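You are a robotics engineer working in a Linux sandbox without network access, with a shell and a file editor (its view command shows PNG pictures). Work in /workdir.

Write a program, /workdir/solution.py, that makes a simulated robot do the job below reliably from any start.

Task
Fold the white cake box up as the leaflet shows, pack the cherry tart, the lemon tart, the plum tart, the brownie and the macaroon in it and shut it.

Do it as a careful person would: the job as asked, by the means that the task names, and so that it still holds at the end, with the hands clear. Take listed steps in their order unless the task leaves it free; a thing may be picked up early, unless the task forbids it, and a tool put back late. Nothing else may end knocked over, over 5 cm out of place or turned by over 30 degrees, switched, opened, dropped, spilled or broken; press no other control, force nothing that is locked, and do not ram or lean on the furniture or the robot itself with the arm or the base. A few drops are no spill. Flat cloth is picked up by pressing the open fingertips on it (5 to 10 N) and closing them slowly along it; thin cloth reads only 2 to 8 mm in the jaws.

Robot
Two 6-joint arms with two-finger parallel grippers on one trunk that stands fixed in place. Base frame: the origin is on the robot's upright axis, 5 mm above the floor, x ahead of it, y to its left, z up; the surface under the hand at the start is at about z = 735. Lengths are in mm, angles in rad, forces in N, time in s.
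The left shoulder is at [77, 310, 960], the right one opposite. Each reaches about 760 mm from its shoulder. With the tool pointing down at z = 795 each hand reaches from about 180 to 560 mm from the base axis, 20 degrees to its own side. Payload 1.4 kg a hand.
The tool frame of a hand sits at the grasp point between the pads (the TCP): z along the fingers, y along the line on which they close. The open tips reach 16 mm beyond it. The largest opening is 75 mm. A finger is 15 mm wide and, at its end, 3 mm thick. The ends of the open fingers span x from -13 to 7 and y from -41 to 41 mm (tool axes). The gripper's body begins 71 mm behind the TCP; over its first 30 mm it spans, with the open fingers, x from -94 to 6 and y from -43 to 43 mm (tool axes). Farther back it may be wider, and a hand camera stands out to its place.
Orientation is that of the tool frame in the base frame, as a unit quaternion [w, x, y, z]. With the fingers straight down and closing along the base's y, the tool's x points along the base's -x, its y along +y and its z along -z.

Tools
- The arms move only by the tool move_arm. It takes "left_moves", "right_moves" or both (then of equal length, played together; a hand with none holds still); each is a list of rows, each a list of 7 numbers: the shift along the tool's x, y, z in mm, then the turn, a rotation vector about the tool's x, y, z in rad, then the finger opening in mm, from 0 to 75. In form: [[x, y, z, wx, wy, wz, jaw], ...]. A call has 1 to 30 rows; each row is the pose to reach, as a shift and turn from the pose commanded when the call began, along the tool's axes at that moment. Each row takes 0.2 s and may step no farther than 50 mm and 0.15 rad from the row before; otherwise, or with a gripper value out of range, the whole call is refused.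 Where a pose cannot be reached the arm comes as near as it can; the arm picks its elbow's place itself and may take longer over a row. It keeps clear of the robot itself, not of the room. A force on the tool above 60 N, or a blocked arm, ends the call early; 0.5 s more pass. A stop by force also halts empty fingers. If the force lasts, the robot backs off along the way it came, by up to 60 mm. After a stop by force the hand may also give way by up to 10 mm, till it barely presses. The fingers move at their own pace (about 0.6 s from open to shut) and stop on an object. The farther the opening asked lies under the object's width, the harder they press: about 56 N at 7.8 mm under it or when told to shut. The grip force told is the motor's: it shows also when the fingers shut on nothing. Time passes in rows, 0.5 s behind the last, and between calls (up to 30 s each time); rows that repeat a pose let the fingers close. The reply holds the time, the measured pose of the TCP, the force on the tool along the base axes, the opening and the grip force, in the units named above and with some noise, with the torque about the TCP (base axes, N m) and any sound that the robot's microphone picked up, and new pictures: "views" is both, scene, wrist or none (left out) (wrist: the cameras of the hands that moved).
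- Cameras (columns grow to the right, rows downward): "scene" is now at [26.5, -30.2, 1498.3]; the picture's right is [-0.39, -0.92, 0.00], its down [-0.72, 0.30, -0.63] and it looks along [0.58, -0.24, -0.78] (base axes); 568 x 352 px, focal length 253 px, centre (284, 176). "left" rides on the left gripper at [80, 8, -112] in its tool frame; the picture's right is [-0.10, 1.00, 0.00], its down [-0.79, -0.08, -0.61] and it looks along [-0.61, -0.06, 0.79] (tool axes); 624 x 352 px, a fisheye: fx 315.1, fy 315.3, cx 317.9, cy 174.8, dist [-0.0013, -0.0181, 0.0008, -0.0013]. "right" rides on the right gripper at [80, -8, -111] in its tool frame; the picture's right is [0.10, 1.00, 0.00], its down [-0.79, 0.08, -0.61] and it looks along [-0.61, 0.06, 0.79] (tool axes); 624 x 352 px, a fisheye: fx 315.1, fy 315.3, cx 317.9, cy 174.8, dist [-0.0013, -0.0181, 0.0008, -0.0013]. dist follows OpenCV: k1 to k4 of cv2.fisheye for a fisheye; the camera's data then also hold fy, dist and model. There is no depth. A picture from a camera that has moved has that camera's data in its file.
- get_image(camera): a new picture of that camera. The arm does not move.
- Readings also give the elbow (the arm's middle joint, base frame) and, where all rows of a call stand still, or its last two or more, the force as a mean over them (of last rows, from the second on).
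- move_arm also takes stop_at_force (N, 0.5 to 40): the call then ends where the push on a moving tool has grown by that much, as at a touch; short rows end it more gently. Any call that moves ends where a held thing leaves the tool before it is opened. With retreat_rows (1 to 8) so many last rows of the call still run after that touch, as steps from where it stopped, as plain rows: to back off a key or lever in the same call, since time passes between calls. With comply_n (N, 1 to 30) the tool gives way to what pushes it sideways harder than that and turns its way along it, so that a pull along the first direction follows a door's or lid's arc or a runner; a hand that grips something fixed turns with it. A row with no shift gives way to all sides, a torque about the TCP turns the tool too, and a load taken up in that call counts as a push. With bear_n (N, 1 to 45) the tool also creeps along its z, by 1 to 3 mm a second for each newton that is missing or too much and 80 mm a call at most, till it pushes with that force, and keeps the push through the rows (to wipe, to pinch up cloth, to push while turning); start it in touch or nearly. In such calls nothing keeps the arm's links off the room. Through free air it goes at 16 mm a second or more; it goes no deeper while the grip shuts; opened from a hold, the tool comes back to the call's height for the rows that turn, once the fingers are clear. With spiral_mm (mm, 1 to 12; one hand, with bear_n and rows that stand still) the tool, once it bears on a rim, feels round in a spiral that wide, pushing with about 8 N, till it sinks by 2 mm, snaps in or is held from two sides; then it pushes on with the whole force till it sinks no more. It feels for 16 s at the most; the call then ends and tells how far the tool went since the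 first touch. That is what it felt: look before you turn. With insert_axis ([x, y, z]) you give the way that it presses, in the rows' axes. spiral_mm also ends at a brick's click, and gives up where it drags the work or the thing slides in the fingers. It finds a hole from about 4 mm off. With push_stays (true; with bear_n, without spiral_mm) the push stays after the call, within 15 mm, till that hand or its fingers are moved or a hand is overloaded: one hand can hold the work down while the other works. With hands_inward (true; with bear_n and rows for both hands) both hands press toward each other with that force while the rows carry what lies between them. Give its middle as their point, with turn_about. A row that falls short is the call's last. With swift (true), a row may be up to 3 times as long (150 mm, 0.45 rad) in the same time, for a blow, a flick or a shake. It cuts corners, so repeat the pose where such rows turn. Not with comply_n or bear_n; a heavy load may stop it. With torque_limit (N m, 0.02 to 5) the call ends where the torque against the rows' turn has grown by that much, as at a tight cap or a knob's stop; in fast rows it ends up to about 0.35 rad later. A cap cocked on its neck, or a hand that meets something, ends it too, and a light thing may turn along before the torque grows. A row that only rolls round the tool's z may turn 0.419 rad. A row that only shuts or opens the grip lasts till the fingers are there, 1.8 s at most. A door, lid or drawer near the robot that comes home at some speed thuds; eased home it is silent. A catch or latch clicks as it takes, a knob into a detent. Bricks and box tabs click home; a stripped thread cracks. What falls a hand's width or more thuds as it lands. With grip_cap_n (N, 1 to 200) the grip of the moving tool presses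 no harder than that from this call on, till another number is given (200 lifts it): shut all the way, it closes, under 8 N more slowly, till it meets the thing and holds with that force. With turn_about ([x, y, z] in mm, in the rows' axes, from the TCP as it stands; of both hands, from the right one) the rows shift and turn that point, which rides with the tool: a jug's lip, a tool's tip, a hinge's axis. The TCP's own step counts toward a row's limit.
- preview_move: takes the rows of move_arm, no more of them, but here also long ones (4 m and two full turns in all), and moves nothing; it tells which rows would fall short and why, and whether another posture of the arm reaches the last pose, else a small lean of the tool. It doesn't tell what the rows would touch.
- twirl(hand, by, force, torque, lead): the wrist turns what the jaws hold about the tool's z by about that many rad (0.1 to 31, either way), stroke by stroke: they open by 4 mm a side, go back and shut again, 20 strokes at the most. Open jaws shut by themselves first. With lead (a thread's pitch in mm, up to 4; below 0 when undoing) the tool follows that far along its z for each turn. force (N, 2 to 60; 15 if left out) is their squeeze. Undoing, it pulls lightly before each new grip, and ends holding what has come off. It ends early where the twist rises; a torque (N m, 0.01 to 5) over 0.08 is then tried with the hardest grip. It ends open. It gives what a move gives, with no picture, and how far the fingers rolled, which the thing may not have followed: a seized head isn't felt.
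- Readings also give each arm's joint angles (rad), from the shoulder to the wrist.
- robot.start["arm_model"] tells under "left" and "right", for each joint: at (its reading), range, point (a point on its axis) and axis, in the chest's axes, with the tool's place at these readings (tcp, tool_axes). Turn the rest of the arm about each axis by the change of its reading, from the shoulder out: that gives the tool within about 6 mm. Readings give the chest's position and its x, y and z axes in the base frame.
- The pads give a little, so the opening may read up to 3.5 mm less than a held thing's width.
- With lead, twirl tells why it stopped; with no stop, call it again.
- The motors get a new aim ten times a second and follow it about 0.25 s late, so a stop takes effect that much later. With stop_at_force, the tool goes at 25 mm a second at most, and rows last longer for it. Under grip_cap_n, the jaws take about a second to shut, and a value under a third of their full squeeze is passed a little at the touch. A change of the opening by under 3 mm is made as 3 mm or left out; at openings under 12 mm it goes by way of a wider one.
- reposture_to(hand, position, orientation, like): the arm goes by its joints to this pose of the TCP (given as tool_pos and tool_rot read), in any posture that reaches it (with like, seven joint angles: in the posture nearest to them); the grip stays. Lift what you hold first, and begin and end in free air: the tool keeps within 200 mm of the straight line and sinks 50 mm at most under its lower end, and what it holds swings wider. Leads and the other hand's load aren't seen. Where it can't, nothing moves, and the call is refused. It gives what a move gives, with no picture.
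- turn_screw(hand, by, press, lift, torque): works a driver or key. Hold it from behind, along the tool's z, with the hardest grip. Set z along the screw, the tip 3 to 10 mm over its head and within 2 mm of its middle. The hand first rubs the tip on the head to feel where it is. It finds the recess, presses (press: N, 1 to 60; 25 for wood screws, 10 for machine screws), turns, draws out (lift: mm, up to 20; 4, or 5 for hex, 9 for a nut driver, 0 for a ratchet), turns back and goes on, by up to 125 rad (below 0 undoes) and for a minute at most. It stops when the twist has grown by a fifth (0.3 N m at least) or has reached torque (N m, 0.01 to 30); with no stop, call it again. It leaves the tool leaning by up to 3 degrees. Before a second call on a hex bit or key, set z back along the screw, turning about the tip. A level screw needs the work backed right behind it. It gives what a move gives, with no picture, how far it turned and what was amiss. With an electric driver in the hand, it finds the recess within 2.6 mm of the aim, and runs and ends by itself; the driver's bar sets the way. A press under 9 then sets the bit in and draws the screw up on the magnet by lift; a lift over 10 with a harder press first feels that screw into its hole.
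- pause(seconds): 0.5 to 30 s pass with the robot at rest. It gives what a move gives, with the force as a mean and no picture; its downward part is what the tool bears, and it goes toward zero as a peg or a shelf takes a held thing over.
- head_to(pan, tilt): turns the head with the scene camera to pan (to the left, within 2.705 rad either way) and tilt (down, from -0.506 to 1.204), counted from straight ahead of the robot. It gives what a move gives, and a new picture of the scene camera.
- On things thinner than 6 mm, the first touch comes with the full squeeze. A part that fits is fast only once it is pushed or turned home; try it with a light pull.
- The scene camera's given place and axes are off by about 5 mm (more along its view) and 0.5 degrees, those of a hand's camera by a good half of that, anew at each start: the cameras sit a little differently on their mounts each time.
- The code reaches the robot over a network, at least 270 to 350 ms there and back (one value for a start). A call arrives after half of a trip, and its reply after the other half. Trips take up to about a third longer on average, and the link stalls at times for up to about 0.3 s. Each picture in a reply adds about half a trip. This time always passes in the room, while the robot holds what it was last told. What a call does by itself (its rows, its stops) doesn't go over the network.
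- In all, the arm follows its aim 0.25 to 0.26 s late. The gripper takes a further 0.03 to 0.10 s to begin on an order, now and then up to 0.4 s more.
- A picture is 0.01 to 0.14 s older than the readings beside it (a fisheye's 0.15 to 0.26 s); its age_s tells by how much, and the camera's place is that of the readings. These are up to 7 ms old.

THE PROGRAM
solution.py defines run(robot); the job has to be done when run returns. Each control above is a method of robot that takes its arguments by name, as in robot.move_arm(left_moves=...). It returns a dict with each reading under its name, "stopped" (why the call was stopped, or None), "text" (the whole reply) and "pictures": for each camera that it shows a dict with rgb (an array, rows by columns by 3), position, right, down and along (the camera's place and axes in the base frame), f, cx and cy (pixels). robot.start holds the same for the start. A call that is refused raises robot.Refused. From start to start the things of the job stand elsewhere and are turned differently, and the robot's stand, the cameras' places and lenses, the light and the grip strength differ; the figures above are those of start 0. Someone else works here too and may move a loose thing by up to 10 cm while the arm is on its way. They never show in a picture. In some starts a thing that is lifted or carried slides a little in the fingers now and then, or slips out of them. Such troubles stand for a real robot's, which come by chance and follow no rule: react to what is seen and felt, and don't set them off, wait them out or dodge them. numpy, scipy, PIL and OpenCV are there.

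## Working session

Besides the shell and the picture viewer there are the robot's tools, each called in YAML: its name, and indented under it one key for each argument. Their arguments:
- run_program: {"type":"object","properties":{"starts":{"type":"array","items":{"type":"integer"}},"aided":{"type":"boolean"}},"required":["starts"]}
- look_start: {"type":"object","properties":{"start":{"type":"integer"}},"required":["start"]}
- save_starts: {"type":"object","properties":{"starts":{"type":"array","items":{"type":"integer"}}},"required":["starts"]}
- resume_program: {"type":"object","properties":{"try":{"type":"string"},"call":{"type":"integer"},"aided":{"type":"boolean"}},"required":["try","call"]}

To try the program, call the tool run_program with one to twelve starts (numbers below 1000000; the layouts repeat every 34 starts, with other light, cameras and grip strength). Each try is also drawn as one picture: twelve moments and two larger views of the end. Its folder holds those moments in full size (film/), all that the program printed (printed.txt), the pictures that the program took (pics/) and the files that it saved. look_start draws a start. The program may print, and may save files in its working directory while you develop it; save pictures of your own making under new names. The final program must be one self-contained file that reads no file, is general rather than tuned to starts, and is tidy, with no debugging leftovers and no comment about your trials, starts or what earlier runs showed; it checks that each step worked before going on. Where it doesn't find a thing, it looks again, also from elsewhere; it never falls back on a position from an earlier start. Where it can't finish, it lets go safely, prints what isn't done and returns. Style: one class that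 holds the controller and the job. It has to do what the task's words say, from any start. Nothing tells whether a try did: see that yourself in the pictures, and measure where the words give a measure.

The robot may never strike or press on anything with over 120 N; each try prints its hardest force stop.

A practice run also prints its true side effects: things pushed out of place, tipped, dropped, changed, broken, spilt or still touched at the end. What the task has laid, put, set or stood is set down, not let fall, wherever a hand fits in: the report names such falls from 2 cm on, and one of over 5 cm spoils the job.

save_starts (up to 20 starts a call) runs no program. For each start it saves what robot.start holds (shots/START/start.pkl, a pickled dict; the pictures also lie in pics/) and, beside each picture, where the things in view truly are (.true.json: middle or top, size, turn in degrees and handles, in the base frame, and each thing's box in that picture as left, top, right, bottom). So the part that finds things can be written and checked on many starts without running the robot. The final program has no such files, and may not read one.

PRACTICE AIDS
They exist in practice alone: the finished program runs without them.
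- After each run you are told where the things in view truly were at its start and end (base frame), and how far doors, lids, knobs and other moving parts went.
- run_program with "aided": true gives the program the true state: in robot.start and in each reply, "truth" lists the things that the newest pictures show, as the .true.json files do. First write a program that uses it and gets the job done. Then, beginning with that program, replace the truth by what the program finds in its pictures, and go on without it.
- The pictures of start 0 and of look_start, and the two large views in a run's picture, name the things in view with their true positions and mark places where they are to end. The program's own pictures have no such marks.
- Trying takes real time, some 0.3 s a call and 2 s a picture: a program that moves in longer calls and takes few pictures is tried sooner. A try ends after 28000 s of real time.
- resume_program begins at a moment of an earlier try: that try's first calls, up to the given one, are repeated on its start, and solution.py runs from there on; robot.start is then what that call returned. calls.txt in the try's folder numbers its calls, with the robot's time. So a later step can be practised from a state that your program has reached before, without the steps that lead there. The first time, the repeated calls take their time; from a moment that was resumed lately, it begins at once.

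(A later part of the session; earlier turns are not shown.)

```bash
cd /workdir && cat dev/p6_pack.py
```

```text
    # ------------------------------------------------------------------ finding the pastries

    def learn_white(self, view):
        """Notes the colour in which a camera shows the empty floor of the box."""
        floor = apply(self.box(), self.skin['floor'])[None, :, :2]
        rgb, shown = self.from_above(view, floor, self.x[2] + CARD)
        if shown.mean() > .3:
            self.white.setdefault(view[0], np.median(rgb[shown], 0))

    @staticmethod
    def mottling(brightness):
        """From 0 where a close picture is as smooth as the board to 1 where it is as mottled as the macaroon."""
        grain = np.abs(cv2.GaussianBlur(brightness, (0, 0), 1.3) - cv2.GaussianBlur(brightness, (0, 0), 2.6))
        grain = cv2.medianBlur(np.clip(4000 * grain, 0, 255).astype(np.uint8), 15)
        return np.interp(cv2.erode(grain, cv2.getStructuringElement(cv2.MORPH_ELLIPSE, (15, 15))), (28, 45), (0, 1))

    def looks(self, view, kind, light):
        """For each pixel its colour, and how much that is like a pastry's: from -1 to 1, and 0 behind a hand's own fingers."""
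        name, picture, _, mask = view
        red, green, blue = np.log((cv2.GaussianBlur(picture['rgb'].astype(np.float32), (0, 0), .7) + 8) / (self.white[name] + 8)).T
        colour = np.array([red - green, green - blue, (red + green + blue) / 3]).T - light
        odds = {each: (1 + (((colour - mean) / spread) ** 2).sum(2) / 12) ** -7.5 / np.prod(spread)
                for each, (mean, spread) in COLOURS.items()}
        own = odds[kind] + sum(odds[each] for each in IN_GLARE.get(kind, ())) / 2
        if kind == 'plum tart' and name != 'scene':
            own = own + odds['glaze']
        if kind == 'macaroon' and name != 'scene':
            own = own + self.mottling(colour[..., 2]) * (odds['board'] + odds['crust'])
        unseen = -1. * (name == 'scene')
        likeness = np.where(mask > 0, unseen, 2 * own / (sum(odds.values()) + .02) - 1)
        return np.dstack([colour, np.pad(likeness[1:-1, 1:-1], 1, constant_values=unseen)]).astype(np.float32)

    def spot(self, view, kind, places, expected=None, light=(0, 0, 0)):
        """How well a pastry shows at the best of the places (x, y, z, yaw), and that place made exact.

        A hand's picture tells the distance badly where it looks flatly, so there an expected place counts too.
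        """
        looks, camera = self.looks(view, kind, light), self.camera(*view[:2])

        def pixels(points):
            return project(view[1], apply(inverse(camera), points))

        def merits(spots, near):
            face = PASTRIES[kind].face @ about(UP, near[3]).T
            rim = face[ConvexHull(pixels(near[:3] + face), qhull_options='QJ').vertices]
            rim, middle = finer([*rim, rim[0]], 32 // len(rim) or 1)[1:], (rim.max(0) + rim.min(0)) / 2
            rings = np.array([sample(looks, pixels(spots[:, None] + middle + scale * (rim - middle)))
                              for scale in (.35, .7, .86, .95, 1.05, 1.14, 1.3, 1.6)])
            patch = (rings[:4, ..., 3] - rings[4:, ..., 3]).mean((0, 2)) / 2
            edge = np.linalg.norm((rings[3] - rings[4]) * [2, 2, 1, 0], axis=2)
            return patch * (.6 + .8 * (edge / (edge + .5)).mean(1))

        likeness = sample(cv2.blur(looks[..., 3], (5, 5)), pixels(places[None, :, :3] + PASTRIES[kind].face.mean(0)))[0]
        places = places[np.argsort(-likeness)[:1500]]
        best = places[merits(places[:, :3], np.median(places[:30], 0)).argmax()]
        sight = unit(best[:3] + 15 * UP - camera[:3, 3]) * (view[0] != 'scene')
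        level, shifts = best[2], np.array(list(product((0, -1, 1, -2, 2), repeat=3))) @ [[1, 0, 0], [0, 1, 0], 3 * sight]
        doubt = sight * [1, 1, 0] * np.interp(-sight[2], (.35, .6), (1 / 45, 0))
        for size in (3, 1.5, 1.5, .7):
            spots, trials = best[:3] + size * shifts, []
            for turn in range(-4, 5) if kind == 'brownie' else [0]:
                near = best + [0, 0, 0, 3.5 * size * turn]
                merit = merits(spots, near) - ((spots[:, 2] - level) / 30) ** 2
                weighed = merit if expected is None else merit - ((spots - expected[:3]) @ doubt) ** 2
                trials.append((weighed.max(), merit[weighed.argmax()], np.r_[spots[weighed.argmax()], near[3]]))
            _, merit, best = max(trials, key=lambda trial: trial[0])
        return merit, best

    def seek(self, view, kind, places, expected=None, enough=.22):
        """As spot, but a pastry that shows badly is also looked for as it would be in the sun."""
        found = [self.spot(view, kind, places, expected)]
        if found[0][0] < enough:
            found.append(self.spot(view, kind, places, expected, SUNLIGHT))
        return max(found, key=lambda each: each[0])

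    def contents(self):
        """Points all over the pastries that are in the box."""
        return apply(self.box(), np.vstack([np.zeros((0, 3)), *self.packed.values()]))

    @staticmethod
    def pastry_points(kind, place):
        return apply(pose(about(UP, place[3]), place[:3]), filled(PASTRIES[kind].body))

    def in_box(self, places):
        return np.all(np.abs((places[..., :2] - self.x[:2]) @ self.box()[:2, :2]) < PANELS['floor'][3][1], -1)

    def stowed(self, kind, place):
        """Whether a pastry lies where the lid's wings and flap will pass it. At the last try anywhere in the box has to do."""
        points = apply(inverse(self.box()), self.pastry_points(kind, place))
        return inside(UNDER_LID, points).all() or self.failures == TRIES - 1 and self.in_box(place)

    def note_pastry(self, kind, place):
        self.loose.pop(kind, None)
        if self.stowed(kind, place):
            self.packed[kind] = apply(inverse(self.box()), self.pastry_points(kind, place))
        else:
            self.loose[kind] = place

    def open_places(self):
        """Places on the table, on the board and in the box where no pastry is known to lie."""
        level = self.x[2] + np.where(self.in_box(GRID), CARD, BOARD * self.board)
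        places = np.dstack([GRID, level, 0 * level])[::2, ::2][self.table[::2, ::2] > 0]
        taken = np.vstack([self.contents(), *(self.pastry_points(*item) for item in self.loose.items())])
        return places[cdist(places[:, :2], taken[::3, :2]).min(1, initial=99) > 12]

    def find_pastries(self, view):
        """Looks all over the table for the pastries that are not yet known to be in the box."""
        self.loose = {}
        for kind in PASTRIES:
            if kind not in self.packed:
                merit, place = self.seek(view, kind, self.open_places())
                if merit > .17:
                    self.note_pastry(kind, place)

    def search(self, kind):
        """Looks for a pastry with a hand's camera, on the board and then in the box, where the head's word will not do.

        The fingers hide other places when they are shut than when they are open.
        """
        def look(jaw):
            reply, places = self.travel(hand, vantage, jaw, hold=4, views='wrist', grip=200), self.open_places()
            near = np.linalg.norm(places[:, :3] - middle, axis=1) < 220
            return self.seek(self.views(reply['pictures'])[0], kind, places[near], enough=.35)

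        doubted = self.loose.pop(kind, None)
        for hand, middle in zip(HANDS, (np.r_[GRID[self.board].mean(0), self.x[2]], self.x[:3])):
            with suppress(Trouble):
                self.call_up(hand)
                vantage = self.vantage(hand, middle, 260)
                merit, place = max(look(6.), look(75.), key=lambda found: found[0])
                if merit > .35:
                    return self.note_pastry(kind, place)
        if doubted is not None:
            self.note_pastry(kind, doubted)

    def find_near(self, hand, reply, kind, place):
        """Finds a pastry exactly in a hand's picture, close to where it should be."""
        places = np.array([[dx, dy, 0, 0] for dx, dy in product(range(-36, 37, 4), repeat=2)]) + place
        merit, found = self.seek(self.views({hand: reply['pictures'][hand]})[0], kind, places, place)
        if merit < .19 or np.linalg.norm(found[:2] - place[:2]) > 25:
            raise Trouble(f'the {kind} is not where it was')
        self.note_pastry(kind, found)

    # ------------------------------------------------------------------ packing

    @staticmethod
    def gripping(grasp, height, jaw):
        R = about(UP, grasp.heading) @ about([0, 1, 0], -grasp.pitch) @ np.diag([-1., 1, -1])
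        point = np.add(grasp[:3], [*polar(-grasp.short, grasp.heading), grasp.waist + grasp.pitch / 12 + height])
        return Way(pose(R, point) @ pose(p=5 * UP - TIP), float(jaw))

    def carrying(self, start, end, jaw):
        """Waypoints that take a held pastry up from one grasp and across to above another."""
        return [self.gripping(Grasp(*grasp)._replace(z=self.x[2] + CARRY), 0, jaw) for grasp in np.linspace(start, end, 7)]

    @staticmethod
    def grasps(hand, place, step, manner):
        """Grasps at a place (x, y, z, yaw), a step apart in heading; those that point away from the shoulder first."""
        out = place[:3] - SHOULDER[hand]
        natural = np.degrees(np.arctan2(out[1], out[0]))
        turns = np.arange(-180, 180, step) + (place[3] - natural) % step
        return [Grasp(*place[:3], natural + turn, *manner) for turn in sorted(turns, key=abs) if abs(turn) < 110]

    def grasp_room(self, hand, grasp, jaw, points, table):
        """The room for a hand at a pastry. Little has to do, and at a pinch the hand may graze what lies about."""
        ways = [self.gripping(grasp, height, jaw) for height in (0, 25, 55)]
        least = min(apply(ways[0].pose, np.vstack(BODY))[:, 2].min() - table, *(self.ease(hand, way) for way in ways))
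        for way in ways:
            if least > -5:
                least = min(least, self.clearance(hand, way, points, PARKED[OTHER[hand]]))
        return 1 + (3.5 if least > 0 else .2) * least

    def berth(self, hand, kind):
        """The next free place in the box: the corners, from the one farthest from the hand's shoulder, then the middle."""
        berths = apply(self.box(), np.insert(np.multiply(BERTHS, (.9 if kind == 'brownie' else 1., 1)), 2, CARD, 1))
        berths[:4] = berths[np.argsort(-np.linalg.norm(berths[:4] - SHOULDER[hand], axis=1))]
        return berths[cdist(berths[:, :2], self.contents()[:, :2]).min(1, initial=27).argmax()]

    def pack_stances(self, kind, hands=HANDS, shift=np.zeros(3)):
        """The hand, its grasp of a pastry where that lies, and its grasp where it sets it down in the box.

        The shift tells how far from where the head saw them the things round the pastry lie for the hand.
        A hand that leans far sees the pastry badly, so that counts as too little room if moving the box could spare it.
        """
        if kind not in self.loose or self.stowed(kind, self.loose[kind]):
            return AMPLE, None
        place, width, chosen, upright = self.loose[kind], PASTRIES[kind].width, {}, []
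        board = np.insert(GRID[self.board & (np.linalg.norm(GRID + shift[:2] - place[:2], axis=2) > 60)][::5], 2, self.x[2] + BOARD, 1)
        points = np.vstack([self.scenery['standing'], self.box_points(), self.contents(), board,
                            *(self.pastry_points(*item) for item in self.loose.items() if item[0] != kind)])
        points = points[points[:, 2] > self.x[2] + 6]

        def room(option):
            hand, (pitch, short) = option
            manner = pitch, short, PASTRIES[kind].waist
            least, start = self.roomiest(self.grasps(hand, place, 90 if kind == 'brownie' else 15, manner),
                                         lambda grasp: self.grasp_room(hand, grasp, width + 24, points + shift, self.x[2] + shift[2]))
            if least < 0:
                return least

            def end_room(end):
                own = self.grasp_room(hand, end, width + 12, points, self.x[2])
                return own if own < 0 else min(own, 3.5 * self.room(hand, self.carrying(start, end, width), points))

            own, end = self.roomiest(self.grasps(hand, np.r_[self.berth(hand, kind), 0], 15, (min(pitch, 48), *manner[1:])), end_room)
            chosen[option] = (hand, start, end)
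            upright.append(pitch < 50 and least > 3 * ENOUGH)
            return min(least, own, ENOUGH - 1 if pitch > 50 and any(upright) else own)

        hands = sorted(hands, key=lambda hand: np.linalg.norm(place[:3] - SHOULDER[hand]))
        least, option = self.roomiest([*product(hands, product((25, 35, 15, 44, 5), [0])),
                                       *product(hands, [(52, 0), (59, 0), (59, 6), (59, 11)])], room)
        return least, chosen.get(option)

    def set_jaws(self, hand, jaw, rows, grip=2.5):
        """Moves the jaws with a light grip while the arm stands still."""
        way = self.goal[hand] = self.goal[hand]._replace(jaw=float(jaw))
        if self.call('move_arm', grip_cap_n=grip, **{hand + '_moves': [[0.] * 6 + [way.jaw]] * rows})['stopped']:
            self.note_halt()
            self.move(**{hand: [way]})

    def holds(self, hand, force=.4):
        """Whether a pastry keeps the jaws from shutting, or presses back on them."""
        return self.reading[hand + '_gripper_width'] > 18 and (not self.goal[hand].jaw or self.reading[hand + '_grasp_force'] > force)

    def close_on(self, hand, kind, way):
        """Brings the open jaws exactly to a waypoint round a pastry, and shuts them till they just hold it.

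        Jaws that shut in one go overshoot, so they close on a brittle pastry step by step. As they make
        no small moves, each step goes by way of a wider opening.
        """
        aim = way.pose
        for _ in range(3):
            self.move(**{hand: [way._replace(pose=aim)]}, speed=80, hold=1)
            error = gap(self.tool(hand), way.pose)[:3]
            if np.linalg.norm(error) < 1.6:
                break
            aim = pose(p=np.clip(.8 * error, -4, 4)) @ aim
            if self.solve(hand, aim) is None:
                break
        if PASTRIES[kind].brittle:
            for jaw in PASTRIES[kind].width - np.arange(-.5, 9, .4):
                self.set_jaws(hand, jaw + 4.5, 2)
                self.set_jaws(hand, jaw, 4)
                if self.holds(hand, 1.5):
                    break
        else:
            self.set_jaws(hand, 0, 10, 1 + .3 * self.failures)
        if not self.holds(hand):
            raise Trouble(f'the jaws did not close on the {kind}')

    def take(self, kind):
        """Looks at a pastry with one hand, from ever closer, and grips it. Returns the hand and the grasps, as pack_stances does."""
        hands, seen = HANDS, self.loose[kind][:3].copy()
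        for looks in range(6):
            room, choice = self.pack_stances(kind, hands, self.loose[kind][:3] - seen)
            if room < 0 or choice is None:
                raise Trouble(f'no hand gets at the {kind}')
            hand, start, _ = choice
            at = partial(self.gripping, start, jaw=PASTRIES[kind].width + 24)
            hands, above = [hand], at(max(30 if looks else 50, start.pitch))
            off = np.linalg.norm(gap(self.goal[hand].pose, above.pose) * [1, 1, 1, 40, 40, 40])
            if looks > 1 and off < 6 * looks:
                self.move(**{hand: [above]}, speed=80)
                self.close_on(hand, kind, at(0))
                return choice
            self.calibrate(hand)
            self.park(OTHER[hand])
            reply = self.move(**{hand: [above] if off < 45 else self.route(hand, above.pose, above.jaw)}, hold=2, views='wrist')
            self.find_near(hand, reply, kind, np.r_[self.loose[kind][:2], seen[2], self.loose[kind][3]])
        raise Trouble(f'the {kind} keeps moving')

    def set_down(self, hand, kind, grasp):
        at, jaw = partial(self.gripping, grasp), self.goal[hand].jaw
        self.move(**{hand: [self.carrying(grasp, grasp, jaw)[0], at(10, jaw), at(-2, jaw)._replace(speed=25)]}, speed=80, hold=1)
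        jaw = PASTRIES[kind].width + 12
        return self.move(**{hand: [at(0, jaw)] * 6 + [at(40, jaw), at(52, 70)]}, speed=80, hold=2, views='wrist')

    def pack(self, kind, _):
        """Takes a pastry from wherever it lies now and sets it down in the box."""
        self.park(*HANDS)
        reply = self.call('get_image', camera='scene')
        self.see(reply)
        self.find_pastries(self.views(reply['pictures'])[0])
        if kind not in self.packed and (kind not in self.loose or self.failures > 1):
            self.search(kind)
        if kind in self.loose:
            hand, start, end = self.take(kind)
            berth, across = apply(inverse(self.box()), end[:3]), self.carrying(start, end, self.goal[hand].jaw)
            reply = self.move(**{hand: across}, speed=110, hold=2, views='both')
            if not self.holds(hand):
                raise Trouble(f'the {kind} slipped out of the jaws')
            try:
                self.see(reply)
                if np.linalg.norm(apply(self.box(), berth) - end[:3]) > 25:
                    raise Trouble('the box has moved')
            except Trouble:
                self.move(**{hand: across[::-1]}, speed=110)
                self.set_down(hand, kind, start)
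                raise
            end = Grasp(*apply(self.box(), berth), *end[3:])
            self.find_near(hand, self.set_down(hand, kind, end), kind, np.array(end[:4]))
        if kind not in self.packed:
            raise Trouble(f'the {kind} is not seen well inside the box')
```

run_program:
  starts: [183,184,185,186,187,188,189,190,191,192,193,194]

```text
start 183: the program ran to its end; ended at 1231 s after 304 calls; force stops 0; side effects: none; picture: runs/185_start183/film.png
truly, at the start (base frame, mm): white cake box middle [376.0, -135.0, 747.0], turned -179.0 degrees; cherry tart middle [300.0, 186.0, 768.0], turned -110.0 degrees; white cake box inside top [376.0, -137.0, 748.0], turned -179.0 degrees; lemon tart middle [328.0, 261.0, 768.0], turned -73.0 degrees; plum tart middle [356.0, 336.0, 768.0], turned -36.0 degrees; brownie middle [383.0, 194.0, 769.0], turned -102.0 degrees; macaroon middle [414.0, 279.0, 770.0], turned -110.0 degrees; cooling board middle [363.0, 249.0, 751.0], turned -20.0 degrees; white cake box right front ear middle [258.0, -28.0, 747.0], turned to 0.0 degrees (shut 90.0, open 0.0); white cake box right side middle [259.0, -137.0, 747.0], turned to 0.0 degrees (shut 90.0, open 0.0); white cake box front wall middle [375.0, -28.0, 747.0], turned to -0.0 degrees (shut 90.0, open 0.0); white cake box wall top middle [374.0, -4.0, 747.0], turned to -0.0 degrees (shut 90.0, open 0.0); white cake box inner wall middle [374.0, 19.0, 747.0], turned to 0.0 degrees (shut 90.0, open 0.0); white cake box right back ear middle [260.0, -243.0, 747.0], turned to 0.0 degrees (shut 90.0, open 0.0); white cake box back wall middle [377.0, -243.0, 747.0], turned to -0.0 degrees (shut 90.0, open 0.0); white cake box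 left front ear middle [492.0, -25.0, 747.0], turned to 0.0 degrees (shut 90.0, open 0.0)
truly, at the end (base frame, mm): white cake box middle [422.0, -69.0, 747.0], turned -176.0 degrees; white cake box inside top [422.0, -70.0, 748.0], turned -176.0 degrees; cooling board middle [363.0, 249.0, 751.0], turned -20.0 degrees; white cake box right back ear middle [354.0, -157.0, 767.0], turned to 89.3 degrees (shut 90.0, open 0.0); white cake box back wall middle [427.0, -156.0, 767.0], turned to 87.1 degrees (shut 90.0, open 0.0)
truly, parts that move: white cake box right front ear turns from 90 (shut) to 0 (open) degrees: 0 at the start, -26.6 to 147.8 on the way, 89.5 at the end; white cake box right side turns from 90 (shut) to 0 (open) degrees: 0 at the start, 0 to 147.3 on the way, 89.5 at the end; white cake box front wall turns from 90 (shut) to 0 (open) degrees: -0 at the start, -0.1 to 90.8 on the way, 89.3 at the end; white cake box wall top turns from 90 (shut) to 0 (open) degrees: -0 at the start, -0.1 to 126 on the way, 91 at the end; white cake box inner wall turns from 90 (shut) to 0 (open) degrees: 0 at the start, -1.3 to 109.3 on the way, 88.1 at the end; white cake box right back ear turns from 90 (shut) to 0 (open) degrees: 0 at the start, -26.8 to 172 on the way, 89.3 at the end; white cake box back wall turns from 90 (shut) to 0 (open) degrees: -0 at the start, -0.2 to 90.8 on the way, 87.1 at the end; white cake box left front ear turns from 90 (shut) to 0 (open) degrees: 0 at the start, -15.9 to 144.3 on the way, 89.5 at the end
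The box is folded, packed and shut.

start 184: the program ran to its end; ended at 437 s after 100 calls; force stops 0; side effects: none; picture: runs/185_start184/film.png
truly, at the start (base frame, mm): white cake box middle [394.0, -280.0, 737.0], turned 165.0 degrees; cherry tart middle [428.0, 33.0, 758.0], turned -72.0 degrees; white cake box inside top [394.0, -282.0, 739.0], turned 165.0 degrees; lemon tart middle [405.0, 109.0, 758.0], turned -35.0 degrees; plum tart middle [381.0, 186.0, 758.0], turned 2.0 degrees; brownie middle [489.0, 89.0, 759.0], turned -64.0 degrees; macaroon middle [462.0, 175.0, 760.0], turned -72.0 degrees; cooling board middle [440.0, 121.0, 741.0], turned 18.0 degrees; white cake box right front ear middle [309.0, -145.0, 737.0], turned to -0.0 degrees (shut 90.0, open 0.0); white cake box wall top middle [428.0, -154.0, 737.0], turned to 0.0 degrees (shut 90.0, open 0.0); white cake box right side middle [281.0, -250.0, 737.0], turned to -0.0 degrees (shut 90.0, open 0.0); white cake box front wall middle [422.0, -177.0, 737.0], turned to -0.1 degrees (shut 90.0, open 0.0); white cake box inner wall middle [434.0, -131.0, 737.0], turned to 0.0 degrees (shut 90.0, open 0.0); white cake box right back ear middle [254.0, -353.0, 737.0], turned to 0.0 degrees (shut 90.0, open 0.0); white cake box left front ear middle [535.0, -206.0, 737.0], turned to -0.0 degrees (shut 90.0, open 0.0); white cake box back wall middle [366.0, -384.0, 737.0], turned to -0.0 degrees (shut 90.0, open 0.0)
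truly, at the end (base frame, mm): white cake box middle [412.0, -208.0, 737.0], turned 173.0 degrees; cherry tart middle [428.0, 33.0, 758.0], turned -72.0 degrees; white cake box inside top [412.0, -210.0, 739.0], turned 173.0 degrees; lemon tart middle [405.0, 109.0, 758.0], turned -35.0 degrees; plum tart middle [381.0, 186.0, 758.0], turned 2.0 degrees; brownie middle [489.0, 89.0, 759.0], turned -64.0 degrees; macaroon middle [462.0, 175.0, 760.0], turned -72.0 degrees; white cake box right lid wing middle [280.0, -405.0, 737.0], turned to 0.0 degrees (shut 90.0, open 0.0); white cake box lid flap middle [375.0, -513.0, 737.0], turned to 0.0 degrees (shut 90.0, open 0.0); white cake box lid middle [387.0, -416.0, 737.0], turned to -0.0 degrees (shut 90.0, open 0.0); white cake box right back ear middle [301.0, -302.0, 757.0], turned to 1.1 degrees (shut 90.0, open 0.0); white cake box back wall middle [399.0, -315.0, 737.0], turned to 0.0 degrees (shut 90.0, open 0.0); white cake box left lid wing middle [493.0, -432.0, 737.0], turned to 0.0 degrees (shut 90.0, open 0.0); white cake box right side middle [314.0, -196.0, 758.0], turned to 82.7 degrees (shut 90.0, open 0.0); white cake box left back ear middle [513.0, -328.0, 746.0], turned to 0.1 degrees (shut 90.0, open 0.0); white cake box left side middle [527.0, -222.0, 746.0], turned to 25.5 degrees (shut 90.0, open 0.0)
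truly, parts that move: white cake box right front ear turns from 90 (shut) to 0 (open) degrees: -0 at the start, -14.6 to 1.2 on the way, 1.1 at the end; white cake box wall top turns from 90 (shut) to 0 (open) degrees: 0 at the start, 0 to 0 on the way, -0 at the end; white cake box right side turns from 90 (shut) to 0 (open) degrees: -0 at the start, -0 to 141.3 on the way, 82.7 at the end; white cake box front wall turns from 90 (shut) to 0 (open) degrees: -0.1 at the start, -0.1 to 0.1 on the way, 0 at the end; white cake box inner wall turns from 90 (shut) to 0 (open) degrees: 0 at the start, 0 to 0 on the way, -0 at the end; white cake box right back ear turns from 90 (shut) to 0 (open) degrees: 0 at the start, -14.5 to 1.2 on the way, 1.1 at the end; white cake box left front ear turns from 90 (shut) to 0 (open) degrees: -0 at the start, -0 to -0 on the way, 0 at the end; white cake box back wall turns from 90 (shut) to 0 (open) degrees: -0 at the start, -0 to 0.1 on the way, 0 at the end
A try to fold the other side up failed: a flap springs back too far.
A try to fold the other side up failed: the arms do not reach.
A try to fold the other side up failed: a flap springs back too far.
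A try to fold the other side up failed: a flap springs back too far.
Not done: fold the other side up, fold the right back ear in, fold the left back ear in, fold the right front ear in, fold the left front ear in, crease the top of the front wall, fold the front wall up, roll the inner wall over and lock its tabs, fold the right wing in, fold the left wing in, fold the flap in, fold the back wall up, bring the box to where it can be shut, pack the cherry tart, pack the lemon tart, pack the plum tart, pack the brownie, pack the macaroon, shut the lid.

start 185: the program ran to its end; ended at 1245 s after 301 calls; force stops 0; side effects: none; picture: runs/185_start185/film.png
truly, at the start (base frame, mm): white cake box middle [378.0, -174.0, 751.0], turned 145.0 degrees; cherry tart middle [509.0, 173.0, 772.0], turned 37.0 degrees; white cake box inside top [377.0, -175.0, 752.0], turned 145.0 degrees; lemon tart middle [444.0, 126.0, 772.0], turned 74.0 degrees; plum tart middle [380.0, 78.0, 772.0], turned 111.0 degrees; brownie middle [436.0, 212.0, 773.0], turned 45.0 degrees; macaroon middle [363.0, 158.0, 774.0], turned 37.0 degrees; white cake box right side middle [282.0, -107.0, 751.0], turned to 0.0 degrees (shut 90.0, open 0.0); white cake box right back ear middle [221.0, -194.0, 751.0], turned to 0.0 degrees (shut 90.0, open 0.0); white cake box right front ear middle [345.0, -18.0, 751.0], turned to 0.0 degrees (shut 90.0, open 0.0); white cake box back wall middle [316.0, -262.0, 751.0], turned to -0.0 degrees (shut 90.0, open 0.0); white cake box front wall middle [439.0, -86.0, 751.0], turned to -0.0 degrees (shut 90.0, open 0.0); white cake box wall top middle [453.0, -67.0, 751.0], turned to -0.0 degrees (shut 90.0, open 0.0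); white cake box inner wall middle [467.0, -47.0, 751.0], turned to 0.0 degrees (shut 90.0, open 0.0); white cake box left side middle [474.0, -241.0, 751.0], turned to 0.0 degrees (shut 90.0, open 0.0); white cake box right lid wing middle [168.0, -286.0, 751.0], turned to 0.0 degrees (shut 90.0, open 0.0)
truly, at the end (base frame, mm): white cake box middle [424.0, -74.0, 751.0], turned -176.0 degrees; white cake box inside top [424.0, -76.0, 752.0], turned -176.0 degrees; white cake box right back ear middle [356.0, -162.0, 771.0], turned to 89.5 degrees (shut 90.0, open 0.0); white cake box back wall middle [429.0, -162.0, 771.0], turned to 87.9 degrees (shut 90.0, open 0.0); cooling board middle [422.0, 155.0, 755.0], turned 127.0 degrees
truly, parts that move: white cake box right side turns from 90 (shut) to 0 (open) degrees: 0 at the start, 0 to 141.1 on the way, 89.9 at the end; white cake box right back ear turns from 90 (shut) to 0 (open) degrees: 0 at the start, -14.3 to 172 on the way, 89.5 at the end; white cake box right front ear turns from 90 (shut) to 0 (open) degrees: 0 at the start, -14.3 to 143.7 on the way, 89.5 at the end; white cake box back wall turns from 90 (shut) to 0 (open) degrees: -0 at the start, -0.1 to 90.8 on the way, 87.9 at the end; white cake box front wall turns from 90 (shut) to 0 (open) degrees: -0 at the start, -0.1 to 91.1 on the way, 89.3 at the end; white cake box wall top turns from 90 (shut) to 0 (open) degrees: -0 at the start, -0 to 123.6 on the way, 89.5 at the end; white cake box inner wall turns from 90 (shut) to 0 (open) degrees: 0 at the start, -1.3 to 112.3 on the way, 89.6 at the end; white cake box left side turns from 90 (shut) to 0 (open) degrees: 0 at the start, 0 to 142.3 on the way, 89.4 at the end
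A try to shut the lid failed: the lid did not go right down.
The box is folded, packed and shut.

start 186: the program ran to its end; ended at 1572 s after 377 calls; force stops 0; side effects: none; picture: runs/185_start186/film.png
truly, at the start (base frame, mm): white cake box middle [495.0, -22.0, 750.0], turned -178.0 degrees; cherry tart middle [531.0, 290.0, 771.0], turned -25.0 degrees; white cake box inside top [495.0, -24.0, 751.0], turned -178.0 degrees; lemon tart middle [460.0, 325.0, 771.0], turned 12.0 degrees; plum tart middle [388.0, 360.0, 771.0], turned 49.0 degrees; brownie middle [532.0, 373.0, 772.0], turned -17.0 degrees; macaroon middle [451.0, 412.0, 773.0], turned -25.0 degrees; white cake box right side middle [378.0, -26.0, 750.0], turned to 0.0 degrees (shut 90.0, open 0.0); white cake box right front ear middle [374.0, 82.0, 750.0], turned to 0.0 degrees (shut 90.0, open 0.0); white cake box right back ear middle [382.0, -133.0, 750.0], turned to 0.0 degrees (shut 90.0, open 0.0); white cake box front wall middle [491.0, 85.0, 750.0], turned to -0.0 degrees (shut 90.0, open 0.0); white cake box wall top middle [490.0, 109.0, 750.0], turned to -0.0 degrees (shut 90.0, open 0.0); white cake box inner wall middle [489.0, 132.0, 750.0], turned to 0.0 degrees (shut 90.0, open 0.0); white cake box back wall middle [498.0, -129.0, 750.0], turned to -0.0 degrees (shut 90.0, open 0.0); white cake box right lid wing middle [395.0, -238.0, 750.0], turned to 0.0 degrees (shut 90.0, open 0.0); white cake box left side middle [612.0, -18.0, 750.0], turned to 0.0 degrees (shut 90.0, open 0.0)
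truly, at the end (base frame, mm): white cake box middle [437.0, 10.0, 750.0], turned -174.0 degrees; white cake box inside top [437.0, 8.0, 751.0], turned -174.0 degrees; cooling board middle [475.0, 358.0, 754.0], turned 65.0 degrees
truly, parts that move: white cake box right side turns from 90 (shut) to 0 (open) degrees: 0 at the start, 0 to 140.2 on the way, 89.5 at the end; white cake box right front ear turns from 90 (shut) to 0 (open) degrees: 0 at the start, -12.5 to 152.1 on the way, 89.5 at the end; white cake box right back ear turns from 90 (shut) to 0 (open) degrees: 0 at the start, -12.5 to 172 on the way, 89.3 at the end; white cake box front wall turns from 90 (shut) to 0 (open) degrees: -0 at the start, -0.1 to 91.1 on the way, 89.3 at the end; white cake box wall top turns from 90 (shut) to 0 (open) degrees: -0 at the start, -0.1 to 128.8 on the way, 93.2 at the end; white cake box inner wall turns from 90 (shut) to 0 (open) degrees: 0 at the start, -1.1 to 100 on the way, 86 at the end; white cake box back wall turns from 90 (shut) to 0 (open) degrees: -0 at the start, -0.5 to 90.6 on the way, 87.4 at the end; white cake box right lid wing turns from 90 (shut) to 0 (open) degrees: 0 at the start, 0 to 165.2 on the way, 88 at the end
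A try to fold the back wall up failed: the back wall did not come up.
A try to fold the back wall up failed: there is no clear way for the left hand.
A try to pack the cherry tart failed: the box does not look as it should.
A try to shut the lid failed: the lid did not go right down.
The box is folded, packed and shut.

start 187: the program ran to its end; ended at 1731 s after 442 calls; force stops 0; side effects: none; picture: runs/185_start187/film.png
truly, at the start (base frame, mm): white cake box middle [407.0, -139.0, 737.0], turned -177.0 degrees; cherry tart middle [449.0, 129.0, 758.0], turned -96.0 degrees; white cake box inside top [407.0, -141.0, 738.0], turned -177.0 degrees; lemon tart middle [458.0, 208.0, 758.0], turned -59.0 degrees; plum tart middle [467.0, 288.0, 758.0], turned -22.0 degrees; brownie middle [527.0, 156.0, 759.0], turned -88.0 degrees; macaroon middle [537.0, 245.0, 760.0], turned -96.0 degrees; white cake box right front ear middle [284.0, -37.0, 737.0], turned to 0.0 degrees (shut 90.0, open 0.0); white cake box right side middle [290.0, -146.0, 737.0], turned to 0.0 degrees (shut 90.0, open 0.0); white cake box front wall middle [401.0, -32.0, 737.0], turned to -0.0 degrees (shut 90.0, open 0.0); white cake box wall top middle [400.0, -9.0, 737.0], turned to -0.0 degrees (shut 90.0, open 0.0); white cake box inner wall middle [398.0, 15.0, 737.0], turned to 0.0 degrees (shut 90.0, open 0.0); white cake box right back ear middle [296.0, -252.0, 737.0], turned to 0.0 degrees (shut 90.0, open 0.0); white cake box back wall middle [413.0, -247.0, 737.0], turned to -0.0 degrees (shut 90.0, open 0.0); white cake box left front ear middle [518.0, -24.0, 737.0], turned to 0.0 degrees (shut 90.0, open 0.0); white cake box left side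 middle [524.0, -133.0, 737.0], turned to 0.0 degrees (shut 90.0, open 0.0)
truly, at the end (base frame, mm): white cake box middle [430.0, -72.0, 737.0], turned -173.0 degrees; white cake box inside top [430.0, -74.0, 738.0], turned -173.0 degrees; white cake box right back ear middle [367.0, -164.0, 757.0], turned to 89.3 degrees (shut 90.0, open 0.0); white cake box back wall middle [440.0, -159.0, 757.0], turned to 87.0 degrees (shut 90.0, open 0.0); cooling board middle [495.0, 204.0, 741.0], turned -6.0 degrees
truly, parts that move: white cake box right front ear turns from 90 (shut) to 0 (open) degrees: 0 at the start, -5.7 to 149.9 on the way, 89.5 at the end; white cake box right side turns from 90 (shut) to 0 (open) degrees: 0 at the start, 0 to 136.7 on the way, 89.7 at the end; white cake box front wall turns from 90 (shut) to 0 (open) degrees: -0 at the start, -0.1 to 91.3 on the way, 89.3 at the end; white cake box wall top turns from 90 (shut) to 0 (open) degrees: -0 at the start, -0.1 to 125.4 on the way, 91.1 at the end; white cake box inner wall turns from 90 (shut) to 0 (open) degrees: 0 at the start, -0.8 to 109.8 on the way, 88.2 at the end; white cake box right back ear turns from 90 (shut) to 0 (open) degrees: 0 at the start, -5.7 to 172 on the way, 89.3 at the end; white cake box back wall turns from 90 (shut) to 0 (open) degrees: -0 at the start, -1.5 to 90.7 on the way, 87 at the end; white cake box left front ear turns from 90 (shut) to 0 (open) degrees: 0 at the start, -10.1 to 145.6 on the way, 89.5 at the end
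A try to fold one side up failed: the box does not look as it should.
The box is folded, packed and shut.

start 188: the program ran to its end; ended at 1250 s after 307 calls; force stops 0; side effects: cherry tart was dropped, not set down; cherry tart was let fall 5 cm into its place; picture: runs/185_start188/film.png
truly, at the start (base frame, mm): white cake box middle [329.0, -169.0, 743.0], turned -171.0 degrees; cherry tart middle [475.0, 95.0, 765.0], turned -101.0 degrees; white cake box inside top [330.0, -171.0, 745.0], turned -171.0 degrees; lemon tart middle [491.0, 173.0, 765.0], turned -64.0 degrees; plum tart middle [508.0, 251.0, 765.0], turned -27.0 degrees; brownie middle [556.0, 115.0, 766.0], turned -93.0 degrees; macaroon middle [574.0, 203.0, 766.0], turned -101.0 degrees; white cake box front wall middle [312.0, -63.0, 743.0], turned to -0.0 degrees (shut 90.0, open 0.0); white cake box wall top middle [308.0, -40.0, 743.0], turned to -0.0 degrees (shut 90.0, open 0.0); white cake box inner wall middle [304.0, -17.0, 743.0], turned to 0.0 degrees (shut 90.0, open 0.0); white cake box left front ear middle [427.0, -43.0, 743.0], turned to 0.0 degrees (shut 90.0, open 0.0); white cake box right front ear middle [196.0, -81.0, 743.0], turned to -0.0 degrees (shut 90.0, open 0.0); white cake box left side middle [445.0, -150.0, 743.0], turned to 0.0 degrees (shut 90.0, open 0.0); white cake box right side middle [214.0, -188.0, 743.0], turned to 0.0 degrees (shut 90.0, open 0.0); white cake box back wall middle [347.0, -275.0, 743.0], turned to -0.0 degrees (shut 90.0, open 0.0); white cake box left back ear middle [462.0, -255.0, 743.0], turned to 0.0 degrees (shut 90.0, open 0.0)
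truly, at the end (base frame, mm): white cake box middle [404.0, -83.0, 743.0], turned -177.0 degrees; white cake box inside top [405.0, -85.0, 745.0], turned -177.0 degrees; white cake box right back ear middle [335.0, -170.0, 764.0], turned to 89.4 degrees (shut 90.0, open 0.0); white cake box back wall middle [409.0, -170.0, 764.0], turned to 88.3 degrees (shut 90.0, open 0.0)
truly, parts that move: white cake box front wall turns from 90 (shut) to 0 (open) degrees: -0 at the start, -0.1 to 91.4 on the way, 89.3 at the end; white cake box wall top turns from 90 (shut) to 0 (open) degrees: -0 at the start, -0 to 127 on the way, 90.7 at the end; white cake box inner wall turns from 90 (shut) to 0 (open) degrees: 0 at the start, -1.3 to 105.5 on the way, 88.3 at the end; white cake box left front ear turns from 90 (shut) to 0 (open) degrees: 0 at the start, -26.3 to 149.4 on the way, 89.5 at the end; white cake box right front ear turns from 90 (shut) to 0 (open) degrees: -0 at the start, -18.1 to 146.7 on the way, 89.5 at the end; white cake box left side turns from 90 (shut) to 0 (open) degrees: 0 at the start, 0 to 147.2 on the way, 89.3 at the end; white cake box right side turns from 90 (shut) to 0 (open) degrees: 0 at the start, 0 to 143.2 on the way, 89.5 at the end; white cake box back wall turns from 90 (shut) to 0 (open) degrees: -0 at the start, -0.2 to 90.8 on the way, 88.3 at the end
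A try to pack the cherry tart failed: the cherry tart slipped out of the jaws.
The box is folded, packed and shut.

start 189: the program ran to its end; ended at 1797 s after 452 calls; force stops 0; side effects: none; picture: runs/185_start189/film.png
truly, at the start (base frame, mm): white cake box middle [480.0, -255.0, 745.0], turned 159.0 degrees; cherry tart middle [415.0, 105.0, 767.0], turned -130.0 degrees; white cake box inside top [479.0, -257.0, 747.0], turned 159.0 degrees; lemon tart middle [467.0, 166.0, 767.0], turned -93.0 degrees; plum tart middle [520.0, 226.0, 767.0], turned -56.0 degrees; brownie middle [495.0, 84.0, 768.0], turned -122.0 degrees; macaroon middle [554.0, 152.0, 768.0], turned -130.0 degrees; white cake box right side middle [371.0, -213.0, 745.0], turned to 0.0 degrees (shut 90.0, open 0.0); white cake box right front ear middle [410.0, -111.0, 745.0], turned to 0.0 degrees (shut 90.0, open 0.0); white cake box right back ear middle [332.0, -312.0, 745.0], turned to 0.0 degrees (shut 90.0, open 0.0); white cake box front wall middle [519.0, -155.0, 745.0], turned to -0.0 degrees (shut 90.0, open 0.0); white cake box wall top middle [528.0, -133.0, 745.0], turned to -0.0 degrees (shut 90.0, open 0.0); white cake box inner wall middle [536.0, -111.0, 745.0], turned to 0.0 degrees (shut 90.0, open 0.0); white cake box back wall middle [441.0, -355.0, 745.0], turned to -0.0 degrees (shut 90.0, open 0.0); white cake box right lid wing middle [303.0, -414.0, 745.0], turned to 0.0 degrees (shut 90.0, open 0.0); white cake box left side middle [589.0, -298.0, 745.0], turned to 0.0 degrees (shut 90.0, open 0.0)
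truly, at the end (base frame, mm): white cake box middle [415.0, -89.0, 745.0], turned 178.0 degrees; white cake box inside top [415.0, -91.0, 747.0], turned 178.0 degrees; white cake box right back ear middle [339.0, -170.0, 766.0], turned to 89.4 degrees (shut 90.0, open 0.0); white cake box back wall middle [412.0, -176.0, 766.0], turned to 88.2 degrees (shut 90.0, open 0.0); white cake box right lid wing middle [323.0, -90.0, 768.0], turned to 88.4 degrees (shut 90.0, open 0.0)
truly, parts that move: white cake box right side turns from 90 (shut) to 0 (open) degrees: 0 at the start, 0 to 137.4 on the way, 89.6 at the end; white cake box right front ear turns from 90 (shut) to 0 (open) degrees: 0 at the start, -6.5 to 148.3 on the way, 89.5 at the end; white cake box right back ear turns from 90 (shut) to 0 (open) degrees: 0 at the start, -6.6 to 172 on the way, 89.4 at the end; white cake box front wall turns from 90 (shut) to 0 (open) degrees: -0 at the start, -1.1 to 91.5 on the way, 89.3 at the end; white cake box wall top turns from 90 (shut) to 0 (open) degrees: -0 at the start, -0.1 to 119.6 on the way, 91.3 at the end; white cake box inner wall turns from 90 (shut) to 0 (open) degrees: 0 at the start, -0.8 to 109.5 on the way, 87.7 at the end; white cake box back wall turns from 90 (shut) to 0 (open) degrees: -0 at the start, -1.9 to 90.7 on the way, 88.2 at the end; white cake box right lid wing turns from 90 (shut) to 0 (open) degrees: 0 at the start, 0 to 160.7 on the way, 88.4 at the end
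A try to pack the lemon tart failed: the lemon tart slipped out of the jaws.
A try to shut the lid failed: the flap did not go in behind the front wall.
A try to shut the lid failed: the flap did not go in behind the front wall.
A try to shut the lid failed: the flap did not go in behind the front wall.
The box is folded, packed and shut.

start 190: the program ran to its end; ended at 1196 s after 294 calls; force stops 1, the hardest at 60 N; side effects: none; picture: runs/185_start190/film.png
truly, at the start (base frame, mm): white cake box middle [417.0, -49.0, 747.0], turned -174.0 degrees; cherry tart middle [408.0, 350.0, 768.0], turned 107.0 degrees; white cake box inside top [418.0, -50.0, 749.0], turned -174.0 degrees; lemon tart middle [430.0, 273.0, 768.0], turned 144.0 degrees; plum tart middle [453.0, 196.0, 768.0], turned -179.0 degrees; brownie middle [346.0, 294.0, 770.0], turned 115.0 degrees; macaroon middle [372.0, 208.0, 770.0], turned 107.0 degrees; white cake box right side middle [301.0, -61.0, 747.0], turned to 0.0 degrees (shut 90.0, open 0.0); white cake box right front ear middle [290.0, 47.0, 747.0], turned to 0.0 degrees (shut 90.0, open 0.0); white cake box right back ear middle [312.0, -167.0, 747.0], turned to 0.0 degrees (shut 90.0, open 0.0); white cake box front wall middle [406.0, 58.0, 747.0], turned to -0.0 degrees (shut 90.0, open 0.0); cooling board middle [395.0, 262.0, 752.0], turned -163.0 degrees; white cake box wall top middle [404.0, 82.0, 747.0], turned to -0.0 degrees (shut 90.0, open 0.0); white cake box back wall middle [429.0, -155.0, 747.0], turned to -0.0 degrees (shut 90.0, open 0.0); white cake box inner wall middle [401.0, 105.0, 747.0], turned to 0.0 degrees (shut 90.0, open 0.0); white cake box right lid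 wing middle [332.0, -271.0, 747.0], turned to 0.0 degrees (shut 90.0, open 0.0)
truly, at the end (base frame, mm): white cake box inside top [420.0, -66.0, 749.0], turned -175.0 degrees; cooling board middle [395.0, 262.0, 752.0], turned -163.0 degrees; white cake box right back ear middle [354.0, -154.0, 768.0], turned to 89.3 degrees (shut 90.0, open 0.0); white cake box back wall middle [428.0, -151.0, 768.0], turned to 87.7 degrees (shut 90.0, open 0.0)
truly, parts that move: white cake box right side turns from 90 (shut) to 0 (open) degrees: 0 at the start, 0 to 144 on the way, 89.5 at the end; white cake box right front ear turns from 90 (shut) to 0 (open) degrees: 0 at the start, -21.8 to 150 on the way, 89.5 at the end; white cake box right back ear turns from 90 (shut) to 0 (open) degrees: 0 at the start, -21.8 to 172 on the way, 89.3 at the end; white cake box front wall turns from 90 (shut) to 0 (open) degrees: -0 at the start, -0.1 to 91.1 on the way, 89.3 at the end; white cake box wall top turns from 90 (shut) to 0 (open) degrees: -0 at the start, -0 to 124.7 on the way, 91.5 at the end; white cake box back wall turns from 90 (shut) to 0 (open) degrees: -0 at the start, -0.1 to 90.8 on the way, 87.7 at the end; white cake box inner wall turns from 90 (shut) to 0 (open) degrees: 0 at the start, 0 to 108.5 on the way, 87.6 at the end; white cake box right lid wing turns from 90 (shut) to 0 (open) degrees: 0 at the start, 0 to 164.3 on the way, 87.3 at the end
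A try to fold the left wing in failed: a move ended early (stopped in row 2 (right hand): the force on the tool passed its limit at 60 N (the readings are from after the stop); the commanded pose is now the measured one).
The box is folded, packed and shut.

start 191: the program ran to its end; ended at 1240 s after 312 calls; force stops 0; side effects: none; picture: runs/185_start191/film.png
truly, at the start (base frame, mm): white cake box middle [526.0, -194.0, 732.0], turned 161.0 degrees; cherry tart middle [592.0, 185.0, 754.0], turned 26.0 degrees; white cake box inside top [525.0, -195.0, 734.0], turned 161.0 degrees; lemon tart middle [519.0, 151.0, 754.0], turned 63.0 degrees; plum tart middle [447.0, 117.0, 754.0], turned 100.0 degrees; brownie middle [528.0, 237.0, 755.0], turned 34.0 degrees; macaroon middle [446.0, 199.0, 755.0], turned 26.0 degrees; white cake box right side middle [415.0, -155.0, 732.0], turned to 0.0 degrees (shut 90.0, open 0.0); white cake box right front ear middle [451.0, -52.0, 732.0], turned to 0.0 degrees (shut 90.0, open 0.0); white cake box right back ear middle [380.0, -256.0, 732.0], turned to 0.0 degrees (shut 90.0, open 0.0); white cake box front wall middle [561.0, -92.0, 732.0], turned to -0.0 degrees (shut 90.0, open 0.0); white cake box wall top middle [569.0, -70.0, 732.0], turned to -0.0 degrees (shut 90.0, open 0.0); white cake box inner wall middle [576.0, -48.0, 732.0], turned to 0.0 degrees (shut 90.0, open 0.0); white cake box back wall middle [490.0, -295.0, 732.0], turned to -0.0 degrees (shut 90.0, open 0.0); white cake box right lid wing middle [354.0, -358.0, 732.0], turned to 0.0 degrees (shut 90.0, open 0.0); cooling board middle [503.0, 184.0, 737.0], turned 116.0 degrees
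truly, at the end (base frame, mm): white cake box middle [430.0, -113.0, 732.0], turned -175.0 degrees; white cake box inside top [430.0, -114.0, 734.0], turned -175.0 degrees; white cake box right back ear middle [364.0, -202.0, 753.0], turned to 89.5 degrees (shut 90.0, open 0.0); white cake box back wall middle [437.0, -200.0, 753.0], turned to 88.0 degrees (shut 90.0, open 0.0); white cake box right lid wing middle [338.0, -124.0, 756.0], turned to 89.8 degrees (shut 90.0, open 0.0)
truly, parts that move: white cake box right side turns from 90 (shut) to 0 (open) degrees: 0 at the start, 0 to 151.4 on the way, 89.5 at the end; white cake box right front ear turns from 90 (shut) to 0 (open) degrees: 0 at the start, -45.1 to 147 on the way, 89.5 at the end; white cake box right back ear turns from 90 (shut) to 0 (open) degrees: 0 at the start, -45.3 to 172 on the way, 89.5 at the end; white cake box front wall turns from 90 (shut) to 0 (open) degrees: -0 at the start, -0.1 to 91.1 on the way, 89.2 at the end; white cake box wall top turns from 90 (shut) to 0 (open) degrees: -0 at the start, -0.1 to 133.2 on the way, 93.2 at the end; white cake box inner wall turns from 90 (shut) to 0 (open) degrees: 0 at the start, -0.8 to 112.1 on the way, 86 at the end; white cake box back wall turns from 90 (shut) to 0 (open) degrees: -0 at the start, -0.4 to 91.5 on the way, 88 at the end; white cake box right lid wing turns from 90 (shut) to 0 (open) degrees: 0 at the start, 0 to 163.6 on the way, 89.8 at the end
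The box is folded, packed and shut.

start 192: the program ran to its end; ended at 1356 s after 344 calls; force stops 0; side effects: none; picture: runs/185_start192/film.png
truly, at the start (base frame, mm): white cake box middle [452.0, 43.0, 740.0], turned 165.0 degrees; cherry tart middle [435.0, 278.0, 761.0], turned -17.0 degrees; white cake box inside top [452.0, 41.0, 741.0], turned 165.0 degrees; lemon tart middle [358.0, 302.0, 761.0], turned 20.0 degrees; plum tart middle [282.0, 326.0, 761.0], turned 57.0 degrees; brownie middle [423.0, 360.0, 762.0], turned -9.0 degrees; macaroon middle [337.0, 387.0, 763.0], turned -17.0 degrees; white cake box right back ear middle [312.0, -30.0, 740.0], turned to 0.0 degrees (shut 90.0, open 0.0); cooling board middle [369.0, 337.0, 744.0], turned 73.0 degrees; white cake box right side middle [339.0, 73.0, 740.0], turned to 0.0 degrees (shut 90.0, open 0.0); white cake box right lid wing middle [294.0, -135.0, 740.0], turned to 0.0 degrees (shut 90.0, open 0.0); white cake box back wall middle [425.0, -61.0, 740.0], turned to -0.0 degrees (shut 90.0, open 0.0); white cake box right front ear middle [367.0, 178.0, 740.0], turned to 0.0 degrees (shut 90.0, open 0.0); white cake box lid middle [399.0, -159.0, 740.0], turned to 0.0 degrees (shut 90.0, open 0.0); white cake box front wall middle [479.0, 147.0, 740.0], turned to -0.0 degrees (shut 90.0, open 0.0); white cake box wall top middle [485.0, 170.0, 740.0], turned to -0.0 degrees (shut 90.0, open 0.0)
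truly, at the end (base frame, mm): white cake box middle [423.0, -85.0, 740.0], turned -176.0 degrees; white cake box inside top [423.0, -86.0, 741.0], turned -176.0 degrees; cooling board middle [369.0, 337.0, 744.0], turned 73.0 degrees; white cake box right back ear middle [356.0, -173.0, 760.0], turned to 89.3 degrees (shut 90.0, open 0.0); white cake box back wall middle [429.0, -172.0, 760.0], turned to 87.4 degrees (shut 90.0, open 0.0)
truly, parts that move: white cake box right back ear turns from 90 (shut) to 0 (open) degrees: 0 at the start, -22.4 to 172 on the way, 89.3 at the end; white cake box right side turns from 90 (shut) to 0 (open) degrees: 0 at the start, 0 to 145.9 on the way, 89.5 at the end; white cake box right lid wing turns from 90 (shut) to 0 (open) degrees: 0 at the start, 0 to 161.3 on the way, 88.8 at the end; white cake box back wall turns from 90 (shut) to 0 (open) degrees: -0 at the start, -0.1 to 90.7 on the way, 87.4 at the end; white cake box right front ear turns from 90 (shut) to 0 (open) degrees: 0 at the start, -22.1 to 149.7 on the way, 89.5 at the end; white cake box lid turns from 90 (shut) to 0 (open) degrees: 0 at the start, -4 to 94.9 on the way, 94.9 at the end; white cake box front wall turns from 90 (shut) to 0 (open) degrees: -0 at the start, -0.1 to 90.8 on the way, 89.3 at the end; white cake box wall top turns from 90 (shut) to 0 (open) degrees: -0 at the start, -0 to 130.4 on the way, 91.7 at the end
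A try to fold the back wall up failed: a move fell short.
A try to pack the lemon tart failed: the lemon tart slipped out of the jaws.
The box is folded, packed and shut.

start 193: the program ran to its end; ended at 1327 s after 340 calls; force stops 1, the hardest at 60 N; side effects: none; picture: runs/185_start193/film.png
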